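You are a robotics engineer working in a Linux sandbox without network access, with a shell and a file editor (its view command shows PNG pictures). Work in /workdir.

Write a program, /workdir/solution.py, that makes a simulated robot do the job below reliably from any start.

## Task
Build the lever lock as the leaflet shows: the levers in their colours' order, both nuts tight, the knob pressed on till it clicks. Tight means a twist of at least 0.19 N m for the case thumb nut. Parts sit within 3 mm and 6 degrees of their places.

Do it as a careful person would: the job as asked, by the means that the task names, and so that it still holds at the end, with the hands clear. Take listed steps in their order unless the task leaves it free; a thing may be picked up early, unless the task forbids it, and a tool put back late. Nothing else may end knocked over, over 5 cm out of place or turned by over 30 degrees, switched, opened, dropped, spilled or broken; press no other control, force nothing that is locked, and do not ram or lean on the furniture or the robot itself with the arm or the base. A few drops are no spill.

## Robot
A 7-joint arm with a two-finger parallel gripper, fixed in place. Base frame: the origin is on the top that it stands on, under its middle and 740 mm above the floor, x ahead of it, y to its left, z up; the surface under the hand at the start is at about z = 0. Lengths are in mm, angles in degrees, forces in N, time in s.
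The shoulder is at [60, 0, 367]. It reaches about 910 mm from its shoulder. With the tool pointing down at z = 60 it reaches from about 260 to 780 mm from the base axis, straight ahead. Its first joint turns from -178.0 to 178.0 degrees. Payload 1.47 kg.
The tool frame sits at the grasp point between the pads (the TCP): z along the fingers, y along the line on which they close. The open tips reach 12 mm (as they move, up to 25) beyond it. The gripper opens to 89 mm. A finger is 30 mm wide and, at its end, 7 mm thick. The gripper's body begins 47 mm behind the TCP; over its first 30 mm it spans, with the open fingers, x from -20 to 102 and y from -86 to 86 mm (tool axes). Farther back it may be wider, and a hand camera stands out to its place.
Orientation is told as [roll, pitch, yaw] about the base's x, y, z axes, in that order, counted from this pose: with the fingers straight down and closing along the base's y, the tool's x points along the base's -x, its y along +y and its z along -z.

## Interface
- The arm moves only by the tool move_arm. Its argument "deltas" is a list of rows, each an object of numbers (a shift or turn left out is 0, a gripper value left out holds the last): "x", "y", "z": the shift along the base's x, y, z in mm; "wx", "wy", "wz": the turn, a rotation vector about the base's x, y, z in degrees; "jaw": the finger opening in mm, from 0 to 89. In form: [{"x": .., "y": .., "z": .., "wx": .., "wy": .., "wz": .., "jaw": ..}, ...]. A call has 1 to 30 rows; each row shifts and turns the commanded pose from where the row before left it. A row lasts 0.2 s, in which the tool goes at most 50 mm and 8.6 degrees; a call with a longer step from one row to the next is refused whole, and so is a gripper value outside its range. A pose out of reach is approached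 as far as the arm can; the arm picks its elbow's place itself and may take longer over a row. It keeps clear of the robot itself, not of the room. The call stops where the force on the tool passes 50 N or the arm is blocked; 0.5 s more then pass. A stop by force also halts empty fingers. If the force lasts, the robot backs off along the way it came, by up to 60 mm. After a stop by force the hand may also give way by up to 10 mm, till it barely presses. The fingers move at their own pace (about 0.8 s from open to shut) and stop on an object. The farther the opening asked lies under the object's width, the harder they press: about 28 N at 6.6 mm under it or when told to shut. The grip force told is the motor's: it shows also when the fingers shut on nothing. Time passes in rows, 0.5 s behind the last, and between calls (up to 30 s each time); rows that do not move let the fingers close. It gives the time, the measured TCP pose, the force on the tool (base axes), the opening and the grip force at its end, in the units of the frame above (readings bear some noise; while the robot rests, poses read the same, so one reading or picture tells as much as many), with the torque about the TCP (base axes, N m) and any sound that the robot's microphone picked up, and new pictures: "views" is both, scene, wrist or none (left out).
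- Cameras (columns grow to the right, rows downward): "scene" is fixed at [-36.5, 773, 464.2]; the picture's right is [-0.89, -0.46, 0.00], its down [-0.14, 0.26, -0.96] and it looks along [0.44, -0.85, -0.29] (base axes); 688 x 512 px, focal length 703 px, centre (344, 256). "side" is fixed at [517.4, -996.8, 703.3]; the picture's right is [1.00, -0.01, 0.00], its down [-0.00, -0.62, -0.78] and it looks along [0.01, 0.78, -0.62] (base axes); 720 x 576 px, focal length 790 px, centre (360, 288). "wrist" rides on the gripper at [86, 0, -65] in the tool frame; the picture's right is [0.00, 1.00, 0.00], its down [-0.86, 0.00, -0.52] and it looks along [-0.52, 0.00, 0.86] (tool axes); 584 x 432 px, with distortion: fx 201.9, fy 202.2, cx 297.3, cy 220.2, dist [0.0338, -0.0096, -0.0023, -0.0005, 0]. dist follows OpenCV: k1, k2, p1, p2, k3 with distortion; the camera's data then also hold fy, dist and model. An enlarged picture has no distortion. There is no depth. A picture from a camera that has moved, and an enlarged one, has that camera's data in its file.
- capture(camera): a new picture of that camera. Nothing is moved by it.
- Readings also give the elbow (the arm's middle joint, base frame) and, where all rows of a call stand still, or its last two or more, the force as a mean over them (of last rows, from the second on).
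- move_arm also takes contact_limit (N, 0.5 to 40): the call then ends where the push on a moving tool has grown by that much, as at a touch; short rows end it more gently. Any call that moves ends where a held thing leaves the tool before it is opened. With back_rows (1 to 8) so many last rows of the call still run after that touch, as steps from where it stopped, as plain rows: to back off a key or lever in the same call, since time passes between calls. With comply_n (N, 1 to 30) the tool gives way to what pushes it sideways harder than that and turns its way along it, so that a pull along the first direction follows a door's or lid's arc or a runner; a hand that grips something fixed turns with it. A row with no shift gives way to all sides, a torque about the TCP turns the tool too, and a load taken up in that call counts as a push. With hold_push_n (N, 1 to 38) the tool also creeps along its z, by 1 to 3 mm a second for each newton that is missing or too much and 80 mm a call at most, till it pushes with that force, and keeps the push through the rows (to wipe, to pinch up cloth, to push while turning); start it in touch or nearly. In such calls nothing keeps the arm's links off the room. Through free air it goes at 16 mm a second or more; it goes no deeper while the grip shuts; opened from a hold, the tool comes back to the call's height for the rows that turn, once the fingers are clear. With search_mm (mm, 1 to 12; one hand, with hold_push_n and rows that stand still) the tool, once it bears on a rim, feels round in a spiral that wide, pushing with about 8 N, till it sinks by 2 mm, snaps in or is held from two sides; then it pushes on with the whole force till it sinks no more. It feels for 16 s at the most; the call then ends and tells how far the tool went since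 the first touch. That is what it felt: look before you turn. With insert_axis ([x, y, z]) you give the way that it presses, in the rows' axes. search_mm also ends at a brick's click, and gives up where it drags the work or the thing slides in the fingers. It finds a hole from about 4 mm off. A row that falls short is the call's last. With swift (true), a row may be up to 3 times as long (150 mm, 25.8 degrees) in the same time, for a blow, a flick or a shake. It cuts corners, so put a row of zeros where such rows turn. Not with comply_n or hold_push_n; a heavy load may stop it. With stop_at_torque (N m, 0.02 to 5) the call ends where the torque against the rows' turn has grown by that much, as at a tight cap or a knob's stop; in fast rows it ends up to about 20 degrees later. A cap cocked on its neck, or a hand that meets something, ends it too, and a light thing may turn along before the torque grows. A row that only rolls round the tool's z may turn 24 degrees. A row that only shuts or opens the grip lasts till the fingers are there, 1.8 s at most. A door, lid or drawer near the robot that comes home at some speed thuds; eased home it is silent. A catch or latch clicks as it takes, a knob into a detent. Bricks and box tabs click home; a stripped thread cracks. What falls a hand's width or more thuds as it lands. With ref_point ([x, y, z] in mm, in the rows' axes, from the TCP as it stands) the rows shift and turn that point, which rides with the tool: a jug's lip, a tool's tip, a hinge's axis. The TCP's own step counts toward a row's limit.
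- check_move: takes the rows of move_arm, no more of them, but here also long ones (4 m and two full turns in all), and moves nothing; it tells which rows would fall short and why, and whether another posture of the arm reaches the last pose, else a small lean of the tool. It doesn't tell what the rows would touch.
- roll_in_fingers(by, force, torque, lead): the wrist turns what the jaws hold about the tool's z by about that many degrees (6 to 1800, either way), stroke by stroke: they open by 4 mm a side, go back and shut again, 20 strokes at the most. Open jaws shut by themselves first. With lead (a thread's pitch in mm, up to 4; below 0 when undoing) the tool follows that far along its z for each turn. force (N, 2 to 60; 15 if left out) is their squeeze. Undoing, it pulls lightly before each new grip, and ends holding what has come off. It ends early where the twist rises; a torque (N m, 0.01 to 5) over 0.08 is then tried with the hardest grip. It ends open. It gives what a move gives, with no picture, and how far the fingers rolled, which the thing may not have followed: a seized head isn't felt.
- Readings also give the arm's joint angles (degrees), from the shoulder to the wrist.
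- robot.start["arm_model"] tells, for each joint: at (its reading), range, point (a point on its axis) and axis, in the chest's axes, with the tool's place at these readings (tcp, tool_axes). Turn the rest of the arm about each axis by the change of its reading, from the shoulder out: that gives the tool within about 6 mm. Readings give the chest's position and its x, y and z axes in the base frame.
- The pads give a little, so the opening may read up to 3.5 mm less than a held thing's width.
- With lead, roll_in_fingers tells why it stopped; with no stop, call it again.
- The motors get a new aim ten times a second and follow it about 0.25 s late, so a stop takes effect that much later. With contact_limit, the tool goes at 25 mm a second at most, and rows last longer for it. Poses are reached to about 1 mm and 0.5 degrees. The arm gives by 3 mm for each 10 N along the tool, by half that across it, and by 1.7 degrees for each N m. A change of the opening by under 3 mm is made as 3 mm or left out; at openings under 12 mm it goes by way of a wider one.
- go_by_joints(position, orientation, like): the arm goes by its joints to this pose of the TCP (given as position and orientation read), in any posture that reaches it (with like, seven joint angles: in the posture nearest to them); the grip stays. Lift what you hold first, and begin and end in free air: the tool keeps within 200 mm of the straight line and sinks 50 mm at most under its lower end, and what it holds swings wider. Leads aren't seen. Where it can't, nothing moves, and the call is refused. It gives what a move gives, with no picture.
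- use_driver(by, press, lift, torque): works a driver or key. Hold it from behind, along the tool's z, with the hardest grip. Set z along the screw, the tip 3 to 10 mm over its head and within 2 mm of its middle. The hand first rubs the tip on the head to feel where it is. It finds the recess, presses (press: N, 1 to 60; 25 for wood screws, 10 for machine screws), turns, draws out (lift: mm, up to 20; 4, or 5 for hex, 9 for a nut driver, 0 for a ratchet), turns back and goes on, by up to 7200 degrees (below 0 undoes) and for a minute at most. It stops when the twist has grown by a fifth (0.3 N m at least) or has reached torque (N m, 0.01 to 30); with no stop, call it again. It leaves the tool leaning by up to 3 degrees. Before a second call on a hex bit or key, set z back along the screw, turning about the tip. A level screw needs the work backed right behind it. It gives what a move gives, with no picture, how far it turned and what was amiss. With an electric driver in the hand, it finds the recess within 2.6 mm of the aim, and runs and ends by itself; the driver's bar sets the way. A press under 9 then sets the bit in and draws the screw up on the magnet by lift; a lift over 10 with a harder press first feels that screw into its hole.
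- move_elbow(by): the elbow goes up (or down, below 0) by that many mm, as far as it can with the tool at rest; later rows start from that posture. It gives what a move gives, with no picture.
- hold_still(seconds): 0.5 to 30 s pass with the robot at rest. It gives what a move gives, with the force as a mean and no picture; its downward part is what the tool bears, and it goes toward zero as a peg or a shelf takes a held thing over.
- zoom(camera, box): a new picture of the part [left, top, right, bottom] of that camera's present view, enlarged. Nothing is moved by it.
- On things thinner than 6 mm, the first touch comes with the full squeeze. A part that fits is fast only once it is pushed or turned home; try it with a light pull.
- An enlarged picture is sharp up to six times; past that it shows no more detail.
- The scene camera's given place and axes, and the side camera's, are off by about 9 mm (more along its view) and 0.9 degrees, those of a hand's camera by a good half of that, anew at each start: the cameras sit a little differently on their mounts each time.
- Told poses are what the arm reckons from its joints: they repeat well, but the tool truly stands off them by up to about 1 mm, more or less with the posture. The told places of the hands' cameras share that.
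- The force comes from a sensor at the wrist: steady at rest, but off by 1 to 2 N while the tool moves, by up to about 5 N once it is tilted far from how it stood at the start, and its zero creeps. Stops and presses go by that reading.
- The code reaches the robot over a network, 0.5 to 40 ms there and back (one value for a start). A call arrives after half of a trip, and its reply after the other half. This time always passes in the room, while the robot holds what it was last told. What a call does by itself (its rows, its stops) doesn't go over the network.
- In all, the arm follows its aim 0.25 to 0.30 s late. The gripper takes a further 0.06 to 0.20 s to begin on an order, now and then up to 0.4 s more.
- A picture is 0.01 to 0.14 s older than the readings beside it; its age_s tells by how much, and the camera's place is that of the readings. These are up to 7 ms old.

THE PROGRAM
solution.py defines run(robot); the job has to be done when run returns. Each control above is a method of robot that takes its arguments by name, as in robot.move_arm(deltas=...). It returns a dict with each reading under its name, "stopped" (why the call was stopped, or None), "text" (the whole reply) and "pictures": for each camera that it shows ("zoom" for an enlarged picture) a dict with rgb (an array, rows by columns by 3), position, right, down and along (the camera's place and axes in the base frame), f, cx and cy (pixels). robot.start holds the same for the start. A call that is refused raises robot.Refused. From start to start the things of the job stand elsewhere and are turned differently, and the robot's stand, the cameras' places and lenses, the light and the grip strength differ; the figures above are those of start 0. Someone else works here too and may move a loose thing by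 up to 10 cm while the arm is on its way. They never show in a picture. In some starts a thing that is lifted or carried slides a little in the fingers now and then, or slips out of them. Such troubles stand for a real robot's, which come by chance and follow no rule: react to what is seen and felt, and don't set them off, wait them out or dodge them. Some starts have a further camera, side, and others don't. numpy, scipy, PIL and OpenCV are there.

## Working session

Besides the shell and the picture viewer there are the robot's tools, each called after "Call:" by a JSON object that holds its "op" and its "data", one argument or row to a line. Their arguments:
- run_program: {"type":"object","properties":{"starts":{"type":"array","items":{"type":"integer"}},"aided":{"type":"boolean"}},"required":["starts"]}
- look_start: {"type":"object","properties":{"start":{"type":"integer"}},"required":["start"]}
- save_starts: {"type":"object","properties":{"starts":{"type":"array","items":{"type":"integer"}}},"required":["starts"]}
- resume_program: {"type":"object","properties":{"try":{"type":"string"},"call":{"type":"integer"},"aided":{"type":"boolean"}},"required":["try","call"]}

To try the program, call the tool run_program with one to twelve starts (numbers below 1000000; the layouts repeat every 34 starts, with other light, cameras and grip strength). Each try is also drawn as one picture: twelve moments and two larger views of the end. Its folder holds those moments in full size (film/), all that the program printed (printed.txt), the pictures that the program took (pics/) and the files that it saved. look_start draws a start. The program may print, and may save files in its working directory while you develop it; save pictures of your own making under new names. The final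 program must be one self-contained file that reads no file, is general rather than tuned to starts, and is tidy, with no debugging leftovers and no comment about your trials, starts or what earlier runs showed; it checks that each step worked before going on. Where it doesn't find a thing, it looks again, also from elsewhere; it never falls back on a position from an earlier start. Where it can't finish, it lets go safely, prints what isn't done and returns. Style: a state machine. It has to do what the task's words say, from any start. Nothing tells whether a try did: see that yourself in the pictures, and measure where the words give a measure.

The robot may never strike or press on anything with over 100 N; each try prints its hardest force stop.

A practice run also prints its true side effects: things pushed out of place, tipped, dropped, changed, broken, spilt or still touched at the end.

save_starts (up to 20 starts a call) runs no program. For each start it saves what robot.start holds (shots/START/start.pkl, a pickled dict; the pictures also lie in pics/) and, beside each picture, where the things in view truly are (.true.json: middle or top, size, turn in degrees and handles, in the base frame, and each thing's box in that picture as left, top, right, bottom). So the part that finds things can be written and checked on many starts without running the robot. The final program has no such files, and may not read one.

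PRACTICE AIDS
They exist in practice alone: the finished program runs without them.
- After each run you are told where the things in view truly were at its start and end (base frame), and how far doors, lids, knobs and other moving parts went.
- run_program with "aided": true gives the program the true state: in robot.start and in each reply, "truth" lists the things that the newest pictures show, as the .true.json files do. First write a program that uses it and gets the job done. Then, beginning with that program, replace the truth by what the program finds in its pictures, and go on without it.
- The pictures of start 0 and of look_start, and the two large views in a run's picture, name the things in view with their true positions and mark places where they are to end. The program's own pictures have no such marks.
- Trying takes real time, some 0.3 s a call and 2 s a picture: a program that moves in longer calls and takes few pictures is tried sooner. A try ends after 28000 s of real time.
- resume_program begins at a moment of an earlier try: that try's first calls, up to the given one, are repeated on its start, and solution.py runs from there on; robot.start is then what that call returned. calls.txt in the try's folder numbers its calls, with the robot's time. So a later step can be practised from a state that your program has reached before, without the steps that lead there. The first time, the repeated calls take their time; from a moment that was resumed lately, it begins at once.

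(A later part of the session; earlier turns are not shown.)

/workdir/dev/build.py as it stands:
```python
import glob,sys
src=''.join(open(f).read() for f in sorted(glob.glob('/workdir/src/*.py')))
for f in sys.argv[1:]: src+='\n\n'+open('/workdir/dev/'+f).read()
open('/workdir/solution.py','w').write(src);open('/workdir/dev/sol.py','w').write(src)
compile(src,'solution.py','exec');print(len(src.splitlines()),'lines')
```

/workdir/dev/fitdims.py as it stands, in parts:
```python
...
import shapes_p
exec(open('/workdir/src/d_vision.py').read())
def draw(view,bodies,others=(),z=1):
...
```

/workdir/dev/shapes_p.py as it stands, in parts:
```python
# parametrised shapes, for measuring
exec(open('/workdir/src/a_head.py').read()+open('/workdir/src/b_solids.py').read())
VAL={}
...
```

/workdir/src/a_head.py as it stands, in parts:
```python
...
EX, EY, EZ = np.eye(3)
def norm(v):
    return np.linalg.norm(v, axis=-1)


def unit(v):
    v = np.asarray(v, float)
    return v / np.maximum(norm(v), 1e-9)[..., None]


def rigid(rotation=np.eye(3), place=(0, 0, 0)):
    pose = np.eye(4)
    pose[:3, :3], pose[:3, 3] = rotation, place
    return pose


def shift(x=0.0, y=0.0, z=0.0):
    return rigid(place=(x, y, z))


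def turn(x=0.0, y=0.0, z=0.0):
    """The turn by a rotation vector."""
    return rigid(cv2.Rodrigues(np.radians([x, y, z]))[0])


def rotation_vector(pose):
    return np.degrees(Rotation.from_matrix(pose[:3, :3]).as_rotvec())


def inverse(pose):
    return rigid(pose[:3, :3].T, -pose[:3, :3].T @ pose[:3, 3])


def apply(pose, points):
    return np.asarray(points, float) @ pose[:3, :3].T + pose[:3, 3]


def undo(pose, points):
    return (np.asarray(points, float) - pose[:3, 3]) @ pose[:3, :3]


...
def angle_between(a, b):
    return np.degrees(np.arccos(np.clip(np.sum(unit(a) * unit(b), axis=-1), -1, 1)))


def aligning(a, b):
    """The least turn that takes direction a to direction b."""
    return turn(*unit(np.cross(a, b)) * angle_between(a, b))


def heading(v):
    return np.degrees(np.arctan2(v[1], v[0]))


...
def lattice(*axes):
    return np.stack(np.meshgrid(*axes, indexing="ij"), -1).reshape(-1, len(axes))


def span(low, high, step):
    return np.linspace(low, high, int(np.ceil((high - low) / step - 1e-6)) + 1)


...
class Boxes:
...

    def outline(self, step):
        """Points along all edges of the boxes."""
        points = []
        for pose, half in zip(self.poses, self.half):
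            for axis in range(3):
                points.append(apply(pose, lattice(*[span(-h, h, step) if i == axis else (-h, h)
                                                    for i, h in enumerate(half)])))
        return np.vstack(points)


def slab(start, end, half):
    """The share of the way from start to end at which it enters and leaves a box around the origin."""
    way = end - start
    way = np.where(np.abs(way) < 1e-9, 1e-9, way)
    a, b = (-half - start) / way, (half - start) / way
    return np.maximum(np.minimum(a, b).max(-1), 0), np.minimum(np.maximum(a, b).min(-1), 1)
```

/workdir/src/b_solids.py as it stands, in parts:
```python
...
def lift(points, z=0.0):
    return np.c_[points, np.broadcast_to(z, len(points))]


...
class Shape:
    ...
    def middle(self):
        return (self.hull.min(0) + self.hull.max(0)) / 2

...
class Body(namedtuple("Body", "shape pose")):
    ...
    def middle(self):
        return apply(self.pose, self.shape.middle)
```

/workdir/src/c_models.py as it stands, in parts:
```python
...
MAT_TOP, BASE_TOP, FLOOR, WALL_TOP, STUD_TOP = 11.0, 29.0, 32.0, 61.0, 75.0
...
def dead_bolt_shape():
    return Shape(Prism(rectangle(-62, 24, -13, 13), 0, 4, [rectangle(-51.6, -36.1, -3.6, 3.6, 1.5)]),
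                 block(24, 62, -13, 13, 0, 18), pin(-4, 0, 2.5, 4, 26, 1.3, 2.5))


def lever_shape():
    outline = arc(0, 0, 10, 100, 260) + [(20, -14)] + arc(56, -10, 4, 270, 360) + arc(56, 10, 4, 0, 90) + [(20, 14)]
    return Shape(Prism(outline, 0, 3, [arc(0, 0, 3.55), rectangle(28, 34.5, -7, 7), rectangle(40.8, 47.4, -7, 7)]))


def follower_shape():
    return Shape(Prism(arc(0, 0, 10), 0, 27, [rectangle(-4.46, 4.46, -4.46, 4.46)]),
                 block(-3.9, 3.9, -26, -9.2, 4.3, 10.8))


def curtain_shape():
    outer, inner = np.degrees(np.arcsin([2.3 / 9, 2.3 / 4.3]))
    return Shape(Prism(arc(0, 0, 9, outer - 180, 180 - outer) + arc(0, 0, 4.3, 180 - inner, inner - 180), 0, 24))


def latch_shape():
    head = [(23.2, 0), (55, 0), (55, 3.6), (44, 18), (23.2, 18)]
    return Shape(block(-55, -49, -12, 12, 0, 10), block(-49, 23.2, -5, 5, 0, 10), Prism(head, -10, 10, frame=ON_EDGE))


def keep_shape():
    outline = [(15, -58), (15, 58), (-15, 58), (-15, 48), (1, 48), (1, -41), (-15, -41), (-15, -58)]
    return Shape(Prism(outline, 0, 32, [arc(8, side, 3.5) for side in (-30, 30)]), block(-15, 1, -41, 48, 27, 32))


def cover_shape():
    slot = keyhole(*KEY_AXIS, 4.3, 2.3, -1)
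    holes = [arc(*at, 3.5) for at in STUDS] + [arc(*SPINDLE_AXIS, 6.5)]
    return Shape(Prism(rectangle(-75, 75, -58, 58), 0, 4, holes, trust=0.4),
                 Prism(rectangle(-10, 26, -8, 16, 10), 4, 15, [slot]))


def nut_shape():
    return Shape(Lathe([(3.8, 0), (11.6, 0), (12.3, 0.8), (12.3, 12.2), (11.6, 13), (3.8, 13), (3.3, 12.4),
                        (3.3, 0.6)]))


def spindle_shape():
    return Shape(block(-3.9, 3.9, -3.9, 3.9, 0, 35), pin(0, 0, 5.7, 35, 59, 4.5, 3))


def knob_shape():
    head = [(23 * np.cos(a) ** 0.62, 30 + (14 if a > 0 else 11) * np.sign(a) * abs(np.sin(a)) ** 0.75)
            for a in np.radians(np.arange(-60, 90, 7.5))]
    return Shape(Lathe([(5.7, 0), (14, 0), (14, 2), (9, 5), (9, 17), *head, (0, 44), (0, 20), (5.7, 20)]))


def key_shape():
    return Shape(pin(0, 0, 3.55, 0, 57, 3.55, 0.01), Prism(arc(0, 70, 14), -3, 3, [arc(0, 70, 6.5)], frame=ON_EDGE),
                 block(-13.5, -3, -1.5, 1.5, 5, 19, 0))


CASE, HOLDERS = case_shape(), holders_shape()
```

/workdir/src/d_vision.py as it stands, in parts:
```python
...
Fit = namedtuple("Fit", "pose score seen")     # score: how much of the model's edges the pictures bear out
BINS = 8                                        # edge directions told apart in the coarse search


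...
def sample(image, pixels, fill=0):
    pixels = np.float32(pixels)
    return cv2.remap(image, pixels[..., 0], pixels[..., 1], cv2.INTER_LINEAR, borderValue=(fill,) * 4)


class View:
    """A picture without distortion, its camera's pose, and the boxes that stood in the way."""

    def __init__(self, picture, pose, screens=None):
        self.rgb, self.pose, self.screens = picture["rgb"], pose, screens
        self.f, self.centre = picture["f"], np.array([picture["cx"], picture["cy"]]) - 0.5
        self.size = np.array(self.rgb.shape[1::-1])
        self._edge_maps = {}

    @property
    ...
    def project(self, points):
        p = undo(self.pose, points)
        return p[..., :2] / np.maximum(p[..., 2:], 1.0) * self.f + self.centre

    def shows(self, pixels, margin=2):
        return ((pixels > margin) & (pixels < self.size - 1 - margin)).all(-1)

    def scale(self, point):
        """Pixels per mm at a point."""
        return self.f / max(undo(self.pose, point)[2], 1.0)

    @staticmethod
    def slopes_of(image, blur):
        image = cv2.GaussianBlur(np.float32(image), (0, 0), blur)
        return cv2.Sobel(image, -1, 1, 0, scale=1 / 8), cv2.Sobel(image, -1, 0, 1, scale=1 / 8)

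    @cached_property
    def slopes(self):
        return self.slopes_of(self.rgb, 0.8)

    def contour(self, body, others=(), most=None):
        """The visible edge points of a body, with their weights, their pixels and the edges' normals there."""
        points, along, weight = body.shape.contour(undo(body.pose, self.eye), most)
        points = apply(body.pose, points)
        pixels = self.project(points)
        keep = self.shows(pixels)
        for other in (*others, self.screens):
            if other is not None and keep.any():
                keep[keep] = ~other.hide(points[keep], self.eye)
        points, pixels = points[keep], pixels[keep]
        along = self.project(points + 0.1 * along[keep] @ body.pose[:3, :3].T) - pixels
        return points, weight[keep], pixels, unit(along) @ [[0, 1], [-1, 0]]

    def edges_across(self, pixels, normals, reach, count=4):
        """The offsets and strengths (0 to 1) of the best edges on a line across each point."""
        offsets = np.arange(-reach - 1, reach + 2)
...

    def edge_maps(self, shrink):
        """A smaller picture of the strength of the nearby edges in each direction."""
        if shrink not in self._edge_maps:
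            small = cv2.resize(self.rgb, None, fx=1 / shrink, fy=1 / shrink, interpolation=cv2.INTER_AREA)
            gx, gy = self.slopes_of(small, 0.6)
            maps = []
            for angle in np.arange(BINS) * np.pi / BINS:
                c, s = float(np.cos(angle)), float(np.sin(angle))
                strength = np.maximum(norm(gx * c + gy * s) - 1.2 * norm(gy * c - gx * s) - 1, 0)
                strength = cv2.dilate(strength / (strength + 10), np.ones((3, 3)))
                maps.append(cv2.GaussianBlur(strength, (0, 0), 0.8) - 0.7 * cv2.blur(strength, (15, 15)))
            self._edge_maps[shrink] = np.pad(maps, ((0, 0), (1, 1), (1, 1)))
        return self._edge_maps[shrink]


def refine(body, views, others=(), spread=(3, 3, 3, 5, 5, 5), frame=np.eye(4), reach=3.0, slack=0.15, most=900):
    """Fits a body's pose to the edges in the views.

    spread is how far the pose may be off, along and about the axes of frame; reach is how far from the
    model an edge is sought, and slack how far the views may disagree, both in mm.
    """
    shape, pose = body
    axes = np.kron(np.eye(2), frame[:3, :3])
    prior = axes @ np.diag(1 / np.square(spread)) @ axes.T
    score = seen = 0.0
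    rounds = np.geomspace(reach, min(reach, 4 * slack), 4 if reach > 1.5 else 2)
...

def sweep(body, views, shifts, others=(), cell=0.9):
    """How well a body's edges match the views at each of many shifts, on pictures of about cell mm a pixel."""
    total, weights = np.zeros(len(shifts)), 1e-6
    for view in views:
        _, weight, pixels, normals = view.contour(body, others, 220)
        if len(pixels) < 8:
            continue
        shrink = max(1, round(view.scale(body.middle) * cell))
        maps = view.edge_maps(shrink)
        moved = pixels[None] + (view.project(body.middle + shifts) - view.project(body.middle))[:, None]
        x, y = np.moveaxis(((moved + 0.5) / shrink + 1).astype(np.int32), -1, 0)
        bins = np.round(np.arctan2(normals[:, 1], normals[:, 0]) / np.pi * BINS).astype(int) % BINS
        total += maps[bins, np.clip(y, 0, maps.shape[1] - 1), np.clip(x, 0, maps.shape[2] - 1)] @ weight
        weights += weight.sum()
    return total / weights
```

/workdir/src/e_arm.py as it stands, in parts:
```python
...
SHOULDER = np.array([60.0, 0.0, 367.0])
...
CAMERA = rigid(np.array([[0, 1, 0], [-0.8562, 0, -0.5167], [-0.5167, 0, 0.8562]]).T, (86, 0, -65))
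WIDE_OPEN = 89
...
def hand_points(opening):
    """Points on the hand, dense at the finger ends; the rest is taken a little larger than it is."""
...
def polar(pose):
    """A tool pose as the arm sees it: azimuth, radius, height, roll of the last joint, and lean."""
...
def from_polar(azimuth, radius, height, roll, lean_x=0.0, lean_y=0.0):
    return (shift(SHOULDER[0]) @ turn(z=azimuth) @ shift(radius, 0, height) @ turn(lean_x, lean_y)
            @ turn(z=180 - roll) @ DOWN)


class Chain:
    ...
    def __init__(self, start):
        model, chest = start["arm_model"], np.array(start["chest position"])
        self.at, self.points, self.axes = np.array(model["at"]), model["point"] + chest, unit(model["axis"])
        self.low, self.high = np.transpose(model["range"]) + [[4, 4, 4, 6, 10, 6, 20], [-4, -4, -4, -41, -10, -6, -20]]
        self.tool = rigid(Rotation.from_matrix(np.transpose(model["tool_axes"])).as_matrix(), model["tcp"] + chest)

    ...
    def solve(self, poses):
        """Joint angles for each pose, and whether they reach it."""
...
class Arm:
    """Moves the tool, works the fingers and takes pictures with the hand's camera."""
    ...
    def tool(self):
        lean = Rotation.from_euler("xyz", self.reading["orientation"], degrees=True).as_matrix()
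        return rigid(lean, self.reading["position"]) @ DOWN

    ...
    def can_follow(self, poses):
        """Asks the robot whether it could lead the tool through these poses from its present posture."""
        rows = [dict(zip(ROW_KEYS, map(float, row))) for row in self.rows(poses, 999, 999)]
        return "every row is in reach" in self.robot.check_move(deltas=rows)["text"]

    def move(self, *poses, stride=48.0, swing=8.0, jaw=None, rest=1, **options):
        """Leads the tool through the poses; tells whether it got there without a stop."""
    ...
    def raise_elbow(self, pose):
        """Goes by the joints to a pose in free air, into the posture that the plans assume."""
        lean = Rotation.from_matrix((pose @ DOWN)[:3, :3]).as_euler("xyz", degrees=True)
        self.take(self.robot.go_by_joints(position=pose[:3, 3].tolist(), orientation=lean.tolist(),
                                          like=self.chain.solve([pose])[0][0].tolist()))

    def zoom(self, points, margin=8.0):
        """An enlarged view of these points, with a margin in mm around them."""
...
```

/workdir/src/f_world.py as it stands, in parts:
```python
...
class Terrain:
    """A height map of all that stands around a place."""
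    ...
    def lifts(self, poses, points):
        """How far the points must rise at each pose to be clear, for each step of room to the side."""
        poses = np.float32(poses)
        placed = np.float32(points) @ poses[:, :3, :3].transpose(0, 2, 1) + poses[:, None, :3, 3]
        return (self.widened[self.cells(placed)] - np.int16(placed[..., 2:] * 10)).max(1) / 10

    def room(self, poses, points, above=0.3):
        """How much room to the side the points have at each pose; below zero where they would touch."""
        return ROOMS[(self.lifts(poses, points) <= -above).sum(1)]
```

```bash
cd /workdir; python3 - <<'E'
p='src/e_arm.py';s=open(p).read()
s=s.replace("[[4, 4, 4, 6, 10, 6, 20], [-4, -4, -4, -41, -10, -6, -20]]","[[4, 4, 4, 39, 10, 6, 20], [-4, -4, -4, -3, -10, -6, -20]]")
open(p,'w').write(s)
p='src/d_vision.py';s=open(p).read()
i=s.index("\n    def edge_maps");j=s.index("\n\ndef refine")
s=s[:i]+s[j:]
s=s[:s.index("\n\ndef sweep")]
s=s.replace("        self._edge_maps = {}\n","").replace("BINS = 8                                        # edge directions told apart in the coarse search\n","")
s=s.replace('''    @staticmethod
    def slopes_of(image, blur):
        image = cv2.GaussianBlur(np.float32(image), (0, 0), blur)
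        return cv2.Sobel(image, -1, 1, 0, scale=1 / 8), cv2.Sobel(image, -1, 0, 1, scale=1 / 8)

    @cached_property
    def slopes(self):
        return self.slopes_of(self.rgb, 0.8)
''','''    @cached_property
    def slopes(self):
        return slopes_of(self.rgb, 0.8)

    @cached_property
    def unscreened(self):
        """A mask of the pixels that the fingers leave free."""
        mask = np.ones(self.rgb.shape[:2], np.uint8)
        for corners in self.screens.corners():
            cv2.fillConvexPoly(mask, cv2.convexHull(np.int32(np.clip(self.project(corners), -9999, 9999))), 0)
        return cv2.erode(mask, np.ones((5, 5)), borderValue=0)
''').replace('''class View:''','''def slopes_of(image, blur):
    image = cv2.GaussianBlur(np.float32(image), (0, 0), blur)
    return cv2.Sobel(image, -1, 1, 0, scale=1 / 8), cv2.Sobel(image, -1, 0, 1, scale=1 / 8)


class View:''')
open(p,'w').write(s)
p='src/a_head.py';s=open(p).read()
i=s.index("    def outline(self, step):");j=s.index("\n\ndef slab")
s=s[:i]+'''    def corners(self):
        return [apply(pose, lattice(*((-h, h) for h in half))) for pose, half in zip(self.poses, self.half)]
'''+s[j:]
open(p,'w').write(s)
E
cat >> src/c_models.py <<'E'


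@dataclass(frozen=True)
class Handle:
    """Two opposite faces for the fingers, seen along the closing line: across and up are their extents."""
    width: float
    across: tuple
    up: tuple
    depths: tuple           # heights to try for the lowest corner of the pads
    turns: tuple = (0,)     # directions of the closing line, counted from the part's y
    offset: float = 0.0     # place of the faces' middle along the closing line


@dataclass(eq=False)
class Kind:
    """What is known of a sort of part before it is seen."""
    shape: Shape
    mass: float             # in g
    handles: tuple
    rests: tuple            # the directions, in the part's frame, that may point up as it lies around
    homes: tuple = ()       # its poses in the kit's holders
    twins: tuple = (np.eye(4),)     # the turns that leave it looking the same
    drop: float = 0.0       # how far above its seat it may be let go


def leaning(*turns):
    return tuple(turn(*by)[2, :3] for by in turns)


def spins(step):
    return tuple(turn(z=angle) for angle in range(0, 360, step))


ALL_ROUND = tuple(range(0, 180, 15))
UP, OVER, SIDES = (EZ,), (-EZ,), (EY, -EY)
DEAD_BOLT = Kind(dead_bolt_shape(), 210,
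                 (Handle(26, (-60, 60), (0, 4), (-2, 0.7)), Handle(26, (24, 62), (0, 18), (0.7, 4, 8))),
                 UP + SIDES + leaning((0, 6), (0, -6), (0, 173)), (shift(-149, -83, 18) @ turn(z=90),), drop=7)
LEVER = Kind(lever_shape(), 35, (Handle(28, (20, 57), (0, 3), (-5, -3, -1.5, 0.5)),), UP + OVER,
             tuple(shift(-276, y, 19) for y in span(-121, 111, 58)), drop=7)
FOLLOWER = Kind(follower_shape(), 65, (Handle(20, (0, 0), (0, 27), tuple(range(-12, 23, 2)), ALL_ROUND),),
                UP + OVER + (-EY, unit((1, 0.25, 0)), unit((-1, 0.25, 0))), drop=1)
CURTAIN = Kind(curtain_shape(), 36, (Handle(18, (0, 0), (0, 24), tuple(range(-12, 21, 2)), ALL_ROUND),),
               UP + SIDES + (EX, -EX), twins=(np.eye(4), shift(z=24) @ turn(x=180)), drop=1)
LATCH = Kind(latch_shape(), 150,
             (Handle(10, (-49, 23), (0, 10), (0.7, 2, 4)), Handle(20, (24, 47), (0, 18), (0.7, 4, 8))),
             UP + SIDES + leaning((0, 186)), drop=6)
KEEP = Kind(keep_shape(), 400, (Handle(30, (-56, 56), (27, 32), tuple(range(4, 28, 2)), (90,)),
                                Handle(32, (-56, 56), (1, 15), ())),
            UP + OVER + (EX, -EX) + leaning((11, 0), (-11, 0)), drop=14)
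COVER = Kind(cover_shape(), 120, (Handle(24, (0, 16), (4, 15), (4.8, 6), offset=4),), UP, (shift(238, 70, 19),))
NUT = Kind(nut_shape(), 48, (Handle(24.6, (0, 0), (1, 12), tuple(range(-12, 9, 2)), ALL_ROUND),),
           UP + (EX,) + leaning((30, 0), (50, 0)), twins=spins(30) + tuple(shift(z=13) @ turn(x=180) @ t for t in spins(30)))
SPINDLE = Kind(spindle_shape(), 36, (Handle(11.4, (0, 0), (37, 56), tuple(range(26, 50, 3)), ALL_ROUND),),
               (EX,), (shift(46, -120, 11),), spins(90))
KNOB = Kind(knob_shape(), 330, (Handle(46, (0, 0), (28, 32), tuple(range(2, 25, 3)), ALL_ROUND),),
            UP + OVER + leaning((71, 0)), twins=spins(30))
KEY = Kind(key_shape(), 45, (Handle(6, (-11, 11), (59, 81), (57, 61, 65)),
                             Handle(28, (-3, 3), (68, 72), tuple(range(45, 66, 3)), (90,))),
           SIDES, (shift(111, -120, 11),))
E
cat > src/g_find.py <<'E'


# ----------------------------------------------------------------------------------------- finding things

BINS = 8        # edge directions told apart in the coarse search


class Relief:
    """The evidence for level edges at any height over a patch of the table, fused from several viewpoints."""
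    CELL, LAYER, BORDER = 1.5, 3.0, 70

    def __init__(self, stations, low, high, frame):
        self.frame, self.low = frame, np.array(low, float) - self.BORDER * self.CELL
        self.size = ((np.array(high) - low) / self.CELL).astype(int) + 2 * self.BORDER
        self.grounds = [self.ground(views) for views in stations]
        self.layers = {}

    def ground(self, views):
        """A station's edges as they fall on the table, by direction, and where it saw the table."""
        spots = self.low + (lattice(*map(np.arange, 2 * self.size)) - 0.5) * self.CELL / 2
        spots = apply(self.frame, lift(spots)).reshape(*2 * self.size, 3)
        maps, seen = np.zeros((BINS, *self.size), np.float32), np.zeros(self.size, np.float32)
        for view in views:
            pixels = view.project(spots)
            free = cv2.erode(sample(view.unscreened, pixels), np.ones((3, 3)))
            y, x, width, height = (np.array(cv2.boundingRect(free)) + 1) // 2
            if min(width, height) < 8:
                continue
            fine = np.s_[2 * x:2 * (x + height - 1), 2 * y:2 * (y + width - 1)]
            coarse = np.s_[x:x + height - 1, y:y + width - 1]
            gy, gx = slopes_of(sample(cv2.GaussianBlur(view.rgb, (0, 0), 0.6), pixels[fine]), 0.5)
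            xx, xy, yy = (np.einsum("ijk,ijk->ij", a, b) * free[fine] for a, b in ((gx, gx), (gx, gy), (gy, gy)))
            for number, angle in enumerate(np.arange(BINS) * np.pi / BINS):
                c, s = float(np.cos(angle)), float(np.sin(angle))
                across = np.abs(c * c * xx + 2 * c * s * xy + s * s * yy)
                strength = np.maximum(np.sqrt(across) - 1.2 * np.sqrt(np.abs(xx + yy - across)) - 1, 0)
                strength = cv2.dilate(strength / (strength + 10), np.ones((3, 3)))
                strength = cv2.GaussianBlur(strength, (0, 0), 1.2)[::2, ::2]
                maps[number][coarse] = np.maximum(maps[number][coarse], strength)
            seen[coarse] = np.maximum(seen[coarse], free[fine][::2, ::2])
        maps = [m - 0.7 * cv2.blur(m, (9, 9)) for m in maps]
        return undo(self.frame, views[0].eye), np.dstack(maps + [seen])

    def layer(self, number):
        if number not in self.layers:
            total = 0
            for eye, ground in self.grounds:
                scale = eye[2] / (eye[2] - number * self.LAYER)
                x, y = (eye[:2] - self.low) / self.CELL * (1 - scale)
                total = total + cv2.warpAffine(ground, np.array([[scale, 0, y], [0, scale, x]]), tuple(self.size[::-1]),
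                                               flags=cv2.INTER_LINEAR | cv2.WARP_INVERSE_MAP)
            mean = total[..., :BINS] / np.maximum(total[..., BINS:], min(1.5, len(self.grounds)))
            self.layers[number] = np.ascontiguousarray(np.int16(300 * mean).transpose(2, 0, 1))
        return self.layers[number]

    def search(self, shape, rests, levels, count):
        """The poses, resting at one of the levels, at which a shape's outline from above matches best."""
        width, height = self.size - 2 * self.BORDER
        best, poses = np.zeros((width, height), np.int32), []
        for up in rests:
            pose = aligning(up + 1e-4 * EY, EZ) @ shift(*-shape.middle)
            pose = shift(z=-apply(pose, shape.hull)[:, 2].min()) @ pose
            points, along, weight = shape.contour(undo(pose, 2000 * EZ))
            chosen = np.searchsorted(np.cumsum(weight), (np.arange(64) + 0.5) / 64 * weight.sum())
            points, along = apply(pose, points[chosen]), along[chosen] @ pose[:3, :3].T
            for yaw in span(0, 360, min(30, np.degrees(3.5 / norm(points[:, :2]).max())))[:-1]:
                cells = np.int32(np.round(apply(turn(z=yaw), points)[:, :2] / self.CELL)) + self.BORDER
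                bins = np.int32(np.round((heading(along.T) + yaw + 90) / 180 * BINS)) % BINS
                for level in levels:
                    layers = np.int32(np.round((points[:, 2] + level) / self.LAYER))
                    score = np.zeros((width, height), np.int16)
                    for (x, y), number, direction in zip(np.clip(cells, 0, 2 * self.BORDER), layers, bins):
                        score += self.layer(number)[direction, x:x + width, y:y + height]
                    np.maximum(best, (np.int32(score) << 14) + len(poses), out=best)
                    poses.append(shift(z=level) @ turn(z=yaw) @ pose)
        found = []
        for _ in range(count):
            x, y = np.unravel_index(best.argmax(), best.shape)
            if best[x, y] <= 0:
                break
            place = self.low + (np.array([x, y]) + self.BORDER) * self.CELL
            found.append(self.frame @ shift(*place) @ poses[best[x, y] % (1 << 14)])
            best[max(x - 5, 0):x + 6, max(y - 5, 0):y + 6] = 0
        return found


def showing(stations, body):
    """Of each station, the view that has a body nearest to its middle."""
    views = []
    for station in stations:
        view = min(station, key=lambda v: np.abs(v.project(body.middle) / v.size - 0.5).max())
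        if view.shows(view.project(body.middle), -20):
            views.append(view)
    return views


def calibrated(eyes, cases):
    """The camera's true mount and the kit's pose, from the case's poses as seen from the told camera poses."""
    corners = lattice((-75, 100), (-58, 58), (45,))
    seen = [undo(eye, apply(case, corners)) for eye, case in zip(eyes, cases)]
    first = shift(*cases[0][:2, 3]) @ turn(z=heading(cases[0][:3, 0]))

    def poses(x):
        return shift(*x[:3]) @ turn(*x[3:6]), first @ shift(*x[6:9]) @ turn(*x[9:])

    def misses(x):
        mount, kit = poses(x)
        rows = [(apply(eye @ mount, points) - apply(kit, corners)).ravel() / 0.5 for eye, points in zip(eyes, seen)]
        return np.r_[np.concatenate(rows), x / (8, 8, 8, 1, 1, 1, 99, 99, 0.3, 0.03, 0.03, 99)]

    result = least_squares(misses, np.zeros(12), loss="soft_l1")
    return *poses(result.x), 0.5 * np.median(np.abs(result.fun))
E
cat > src/i_job.py <<'E'


# ------------------------------------------------------------------------------------------------ the job

class Failure(Exception):
    """A step did not work."""


class Worker:
    """Travels and looks, clear of everything that is known to stand around."""

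    def __init__(self, robot):
        self.arm = Arm(robot)
        self.kit = None
        self.parts = []

    def bodies(self, without=None):
        fixed = [] if self.kit is None else [Body(CASE, self.kit), Body(HOLDERS, self.kit)]
        return fixed + [part.body for part in self.parts if part is not without and part.pose is not None]

    def overall(self, without=None):
        terrain = Terrain(self.kit, self.bodies(without), np.array([400, -100, 0]), 800, 2.0)
        terrain.heights[1:-1, 1:-1] = np.maximum(terrain.heights[1:-1, 1:-1], 55)
        return terrain

    def route(self, start, goal, terrain, points):
        """Poses that lead up from start, round the shoulder at a safe height, and down to the goal."""
        a, b = polar(start), polar(goal)
        count = 2 + int(max(norm(goal[:3, 3] - start[:3, 3]) / 12, norm((b - a)[3:]) / 5))
        way = np.linspace(a, b, count)
        rise = terrain.lifts([from_polar(*at) for at in way], points)[:, -1] + 12
        way[:, 2] = np.maximum(way[:, 2], np.max((way[:, 2] + rise)[rise > 0], initial=0))
        return [from_polar(*at) for at in way[np.linspace(0, count - 1, 2 + count // 4).astype(int)]] + [goal]

    def travel(self, goal, **options):
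        arm = self.arm
        points = hand_points(round(arm.opening))
        path = self.route(arm.aim, goal, self.overall(), points)
        if not arm.can_follow(path):
            return False
        if not arm.move(*path, **options):
            raise Failure("the arm was stopped on its way")
        return True

    def viewpoints(self, point, distance):
        """Tool poses that the arm can take to look at a point, and their lines of sight."""
        poses, sights = [], []
        for roll, lean, slant in lattice(range(-135, 136, 45), (-16, 0, 18, 36), np.radians((10, 26))):
            axes = from_polar(heading(point - SHOULDER), 0, 0, roll, 0, -lean)[:3, :3]
            sights.append(axes @ (-np.sin(slant), 0, np.cos(slant)))
            poses.append(rigid(axes, point - distance * sights[-1] - axes @ CAMERA[:3, 3]))
        poses, sights = np.array(poses), np.array(sights)
        good = self.arm.chain.solve(poses)[1] & (self.overall().room(poses, hand_points(WIDE_OPEN), 12) >= 10)
        return poses[good], sights[good]

    def face(self, point, distance, preference):
        """Goes to the viewpoint that the preference, a cost of its polar pose and line of sight, likes best."""
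        poses, sights = self.viewpoints(point, distance)
        now = polar(self.arm.aim)
        costs = [preference(polar(pose), sight) + abs(polar(pose)[3] - now[3]) / 20 for pose, sight in zip(poses, sights)]
        for index in np.argsort(costs)[:6]:
            if self.travel(poses[index], jaw=WIDE_OPEN, rest=2):
                return sights[index]
        return None

    def overview(self, point, distance=330, tile=85):
        """Four views that together show the table around a point from above."""
        if self.face(point, distance, lambda at, sight: angle_between(sight, -EZ)) is None:
            return []
        across, along = unit(self.arm.tool[:3, 1] * (1, 1, 0)), unit(np.cross(self.arm.tool[:3, 1], EZ))
        return [self.arm.zoom(point + 1.35 * tile * a * across + tile * b * along, 1.1 * tile)
                for a, b in lattice((-1, 1), (-1, 1))]


class Job(Worker):
    def start(self):
        at = polar(self.arm.tool)
        self.arm.raise_elbow(from_polar(at[0], 450, 380, 0))
        return self.find_case

    def find_case(self):
        here = polar(self.arm.aim)[0]
        for radius in (470, 650):
            for azimuth in sorted(range(-70, 71, 28), key=lambda a: abs(a - here)):
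                point = from_polar(azimuth, radius, 0, 0)[:3, 3]
                views = self.overview(point, 450, 110)
                if not views:
                    continue
                relief = Relief([views], point[:2] - 220, point[:2] + 220, np.eye(4))
                for pose in relief.search(CASE, UP, (MAT_TOP,), 3):
                    fit = refine(Body(CASE, pose), views, spread=(5, 5, 10, 1, 1, 4), reach=5, slack=0.4)
                    print("case", azimuth, fit.score, fit.seen, fit.pose[:3, 3].round(1), rotation_vector(fit.pose).round(1))
                    if fit.score > 0.3 and fit.seen > 300:
                        self.kit = fit.pose
                        return self.calibrate
        raise Failure("the lock case was not found")

    def calibrate(self):
        eyes, cases = [], []
        for roll, lean in ((0, 0), (45, 18), (135, 0), (90, -16), (-45, 18), (-135, 0), (-90, 18), (0, -16)):
            point = apply(self.kit, (10, 0, 45))
            if self.face(point, 210, lambda at, sight: abs(at[3] - roll) + 2 * abs(at[5] + lean)) is None:
                continue
            view = self.arm.zoom(apply(self.kit, lattice((-70, 100), (-55, 55), (50,))), 2)
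            guess = Body(CASE, self.kit if not eyes else self.kit)
            fits = [refine(guess, [view], spread=(6, 6, 6, 1, 1, 1), reach=reach, most=2000) for reach in (2, 5, 12)]
            fit = max(fits, key=lambda f: f.score)
            print("cal", roll, lean, [round(f.score, 2) for f in fits], np.round(self.arm.reading["joint angles"]))
            if fit.score > 0.3:
                eyes.append(view.pose @ inverse(self.arm.mount))
                cases.append(eyes[-1] @ inverse(view.pose) @ fit.pose)
                self.arm.mount, self.kit, miss = calibrated(eyes, cases)
        print("mount", self.arm.mount[:3, 3].round(2), rotation_vector(self.arm.mount).round(2), "miss", miss, self.kit[:3, 3].round(2), rotation_vector(self.kit).round(2))
        return self.survey

    def survey(self):
        spots = ((-170, 10), (-150, -190), (50, -190), (40, 10), (240, 10), (250, -180))
        self.stations = [self.overview(apply(self.kit, (x, y, 0))) for x, y in spots]
        return None


def run(robot):
    job = Job(robot)
    state = job.start
    while state:
        state = state()
E
cat > dev/t_survey.py <<'E'
import pickle,time
def run(robot):
    job=Job(robot);state=job.start
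    while state:
        t=time.time();n=state.__name__;state=state();print(n,round(time.time()-t,1),job.arm.reading['time_s'])
    pickle.dump((job.kit,job.arm.mount,[[(cv2.imencode('.png',v.rgb)[1],v.f,v.centre,v.pose,v.screens.items) for v in s] for s in job.stations]),open('survey.pkl','wb'))
E
python3 dev/build.py t_survey.py
```

```text
1158 lines
```

Call:
{"op": "run_program", "data": {
  "starts": [0],
  "aided": true
}}

```text
start 0: the program ran to its end; ended at 57 s after 73 calls; force stops 0; side effects: none; picture: runs/009_start0/film.png
truly, at the start (base frame, mm): dead bolt middle [387.0, -129.0, 31.0], turned 45.0 degrees; red lock lever middle [411.0, 39.0, 21.0], turned -45.0 degrees; yellow lock lever middle [329.0, -43.0, 21.0], turned -45.0 degrees; green lock lever middle [452.0, 80.0, 21.0], turned -45.0 degrees; blue lock lever middle [288.0, -84.0, 21.0], turned -45.0 degrees; white lock lever middle [370.0, -2.0, 21.0], turned -45.0 degrees; key curtain middle [653.0, -369.0, 23.0], turned -96.0 degrees; latch follower middle [696.0, -504.0, 25.0], turned 43.0 degrees; latch bolt middle [665.0, -94.0, 20.0], turned -44.0 degrees; bolt keep middle [583.0, -490.0, 16.0], turned 28.0 degrees; clear lock cover middle [769.0, -295.0, 27.0], turned -45.0 degrees; knob spindle middle [499.0, -293.0, 41.0], turned -45.0 degrees; bit key middle [544.0, -339.0, 53.0], turned -45.0 degrees; case thumb nut middle [462.0, -383.0, 7.0], turned 88.0 degrees; case thumb nut middle [384.0, -304.0, 7.0], turned 144.0 degrees; door knob middle [747.0, -436.0, 33.0], turned 126.0 degrees
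truly, at the end (base frame, mm): dead bolt middle [387.0, -129.0, 31.0], turned 45.0 degrees; red lock lever middle [411.0, 39.0, 21.0], turned -45.0 degrees; yellow lock lever middle [329.0, -43.0, 21.0], turned -45.0 degrees; green lock lever middle [452.0, 80.0, 21.0], turned -45.0 degrees; blue lock lever middle [288.0, -84.0, 21.0], turned -45.0 degrees; white lock lever middle [370.0, -2.0, 21.0], turned -45.0 degrees; key curtain middle [653.0, -369.0, 23.0], turned -96.0 degrees; latch follower middle [696.0, -504.0, 25.0], turned 43.0 degrees; latch bolt middle [665.0, -94.0, 20.0], turned -44.0 degrees; bolt keep middle [583.0, -490.0, 16.0], turned 28.0 degrees; clear lock cover middle [769.0, -295.0, 27.0], turned -45.0 degrees; knob spindle middle [499.0, -293.0, 41.0], turned -45.0 degrees; bit key middle [544.0, -339.0, 53.0], turned -45.0 degrees; case thumb nut middle [462.0, -383.0, 7.0], turned 88.0 degrees; case thumb nut middle [384.0, -304.0, 7.0], turned 144.0 degrees; door knob middle [747.0, -436.0, 33.0], turned 126.0 degrees
start 2.2 3.7
case 14 0.18628061824327016 683.2220180545335 [618.4  77.1   1.4] [ -1.8  -0.5 -44.8]
case 14 0.19398170868348033 524.7280154788182 [ 6.458e+02  8.750e+01 -3.000e-01] [ 0.3 -0.3 31.3]
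case 14 0.12517105833243142 691.0129295273873 [599.7  62.1  -1.3] [ -0.   -1.4 -44.3]
case -14 0.49616761223830874 817.4157259150293 [ 552.8 -170.6    0.6] [  0.2   0.1 -44.7]
find_case 9.4 10.0
cal 0 0 [np.float64(0.5), np.float64(0.5), np.float64(0.5)] [-12.  14.  -8. 125.   3.  41.  -2.]
cal 45 18 [np.float64(0.46), np.float64(0.46), np.float64(0.46)] [ -7.  14. -12. 138.  11.  11.  36.]
cal 135 0 [np.float64(0.45), np.float64(0.45), np.float64(0.45)] [  9.  26. -31. 114.  19.  45. 122.]
cal 90 -16 [np.float64(0.47), np.float64(0.47), np.float64(0.47)] [ -6.  44. -20.  82.  14.  73.  82.]
cal -45 18 [np.float64(0.52), np.float64(0.52), np.float64(0.52)] [-22.  13.   2. 139.  -4.  10. -41.]
cal -135 0 [np.float64(0.48), np.float64(0.48), np.float64(0.48)] [ -38.   24.   19.  115.  -12.   43. -126.]
cal -90 18 [np.float64(0.48), np.float64(0.48), np.float64(0.48)] [-30.  13.   9. 140. -10.  10. -81.]
cal 0 -16 [np.float64(0.48), np.float64(0.48), np.float64(0.48)] [-16.  43.  -6.  81.   4.  72.  -2.]
mount [3.01 0.67 2.54] [0.24 0.19 0.37] miss 0.10416339766634053 [ 5.5103e+02 -1.7612e+02 -4.0000e-02] [-0.000e+00 -1.000e-02 -4.501e+01]
calibrate 22.5 40.9
survey 17.0 56.5
```

```bash
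cd /workdir; sed -i '/print("case"/d; /print("cal"/d' src/i_job.py; cat > dev/t_survey.py <<'E'
import pickle,time
def pack(v): return (cv2.imencode('.png',v.rgb)[1],v.f,v.centre,v.pose,v.screens.items)
def run(robot):
    job=Job(robot);state=job.start
    while state: state=state()
    close={}
    for t in robot.start['truth']:
        if t['tilt']>20 or (t['name']=='dead bolt' and t['centre'][2]<28):
            c=np.array(t['centre'],float);done=[]
            if t['name']=='dead bolt': c=apply(job.kit,(-190,-80,15))
            for k in range(4):
                s=job.face(c,150,lambda at,sight:-min([angle_between(sight,d) for d in done]+[60])*2-angle_between(sight,-EZ))
                if s is not None: done.append(s);close.setdefault(t['name'],[]).append(pack(job.arm.zoom(c,max(t['size'])/2+4)))
    pickle.dump((job.kit,job.arm.mount,[[pack(v) for v in s] for s in job.stations],close),open('survey.pkl','wb'))
E
python3 dev/build.py t_survey.py
```

```text
1164 lines
```

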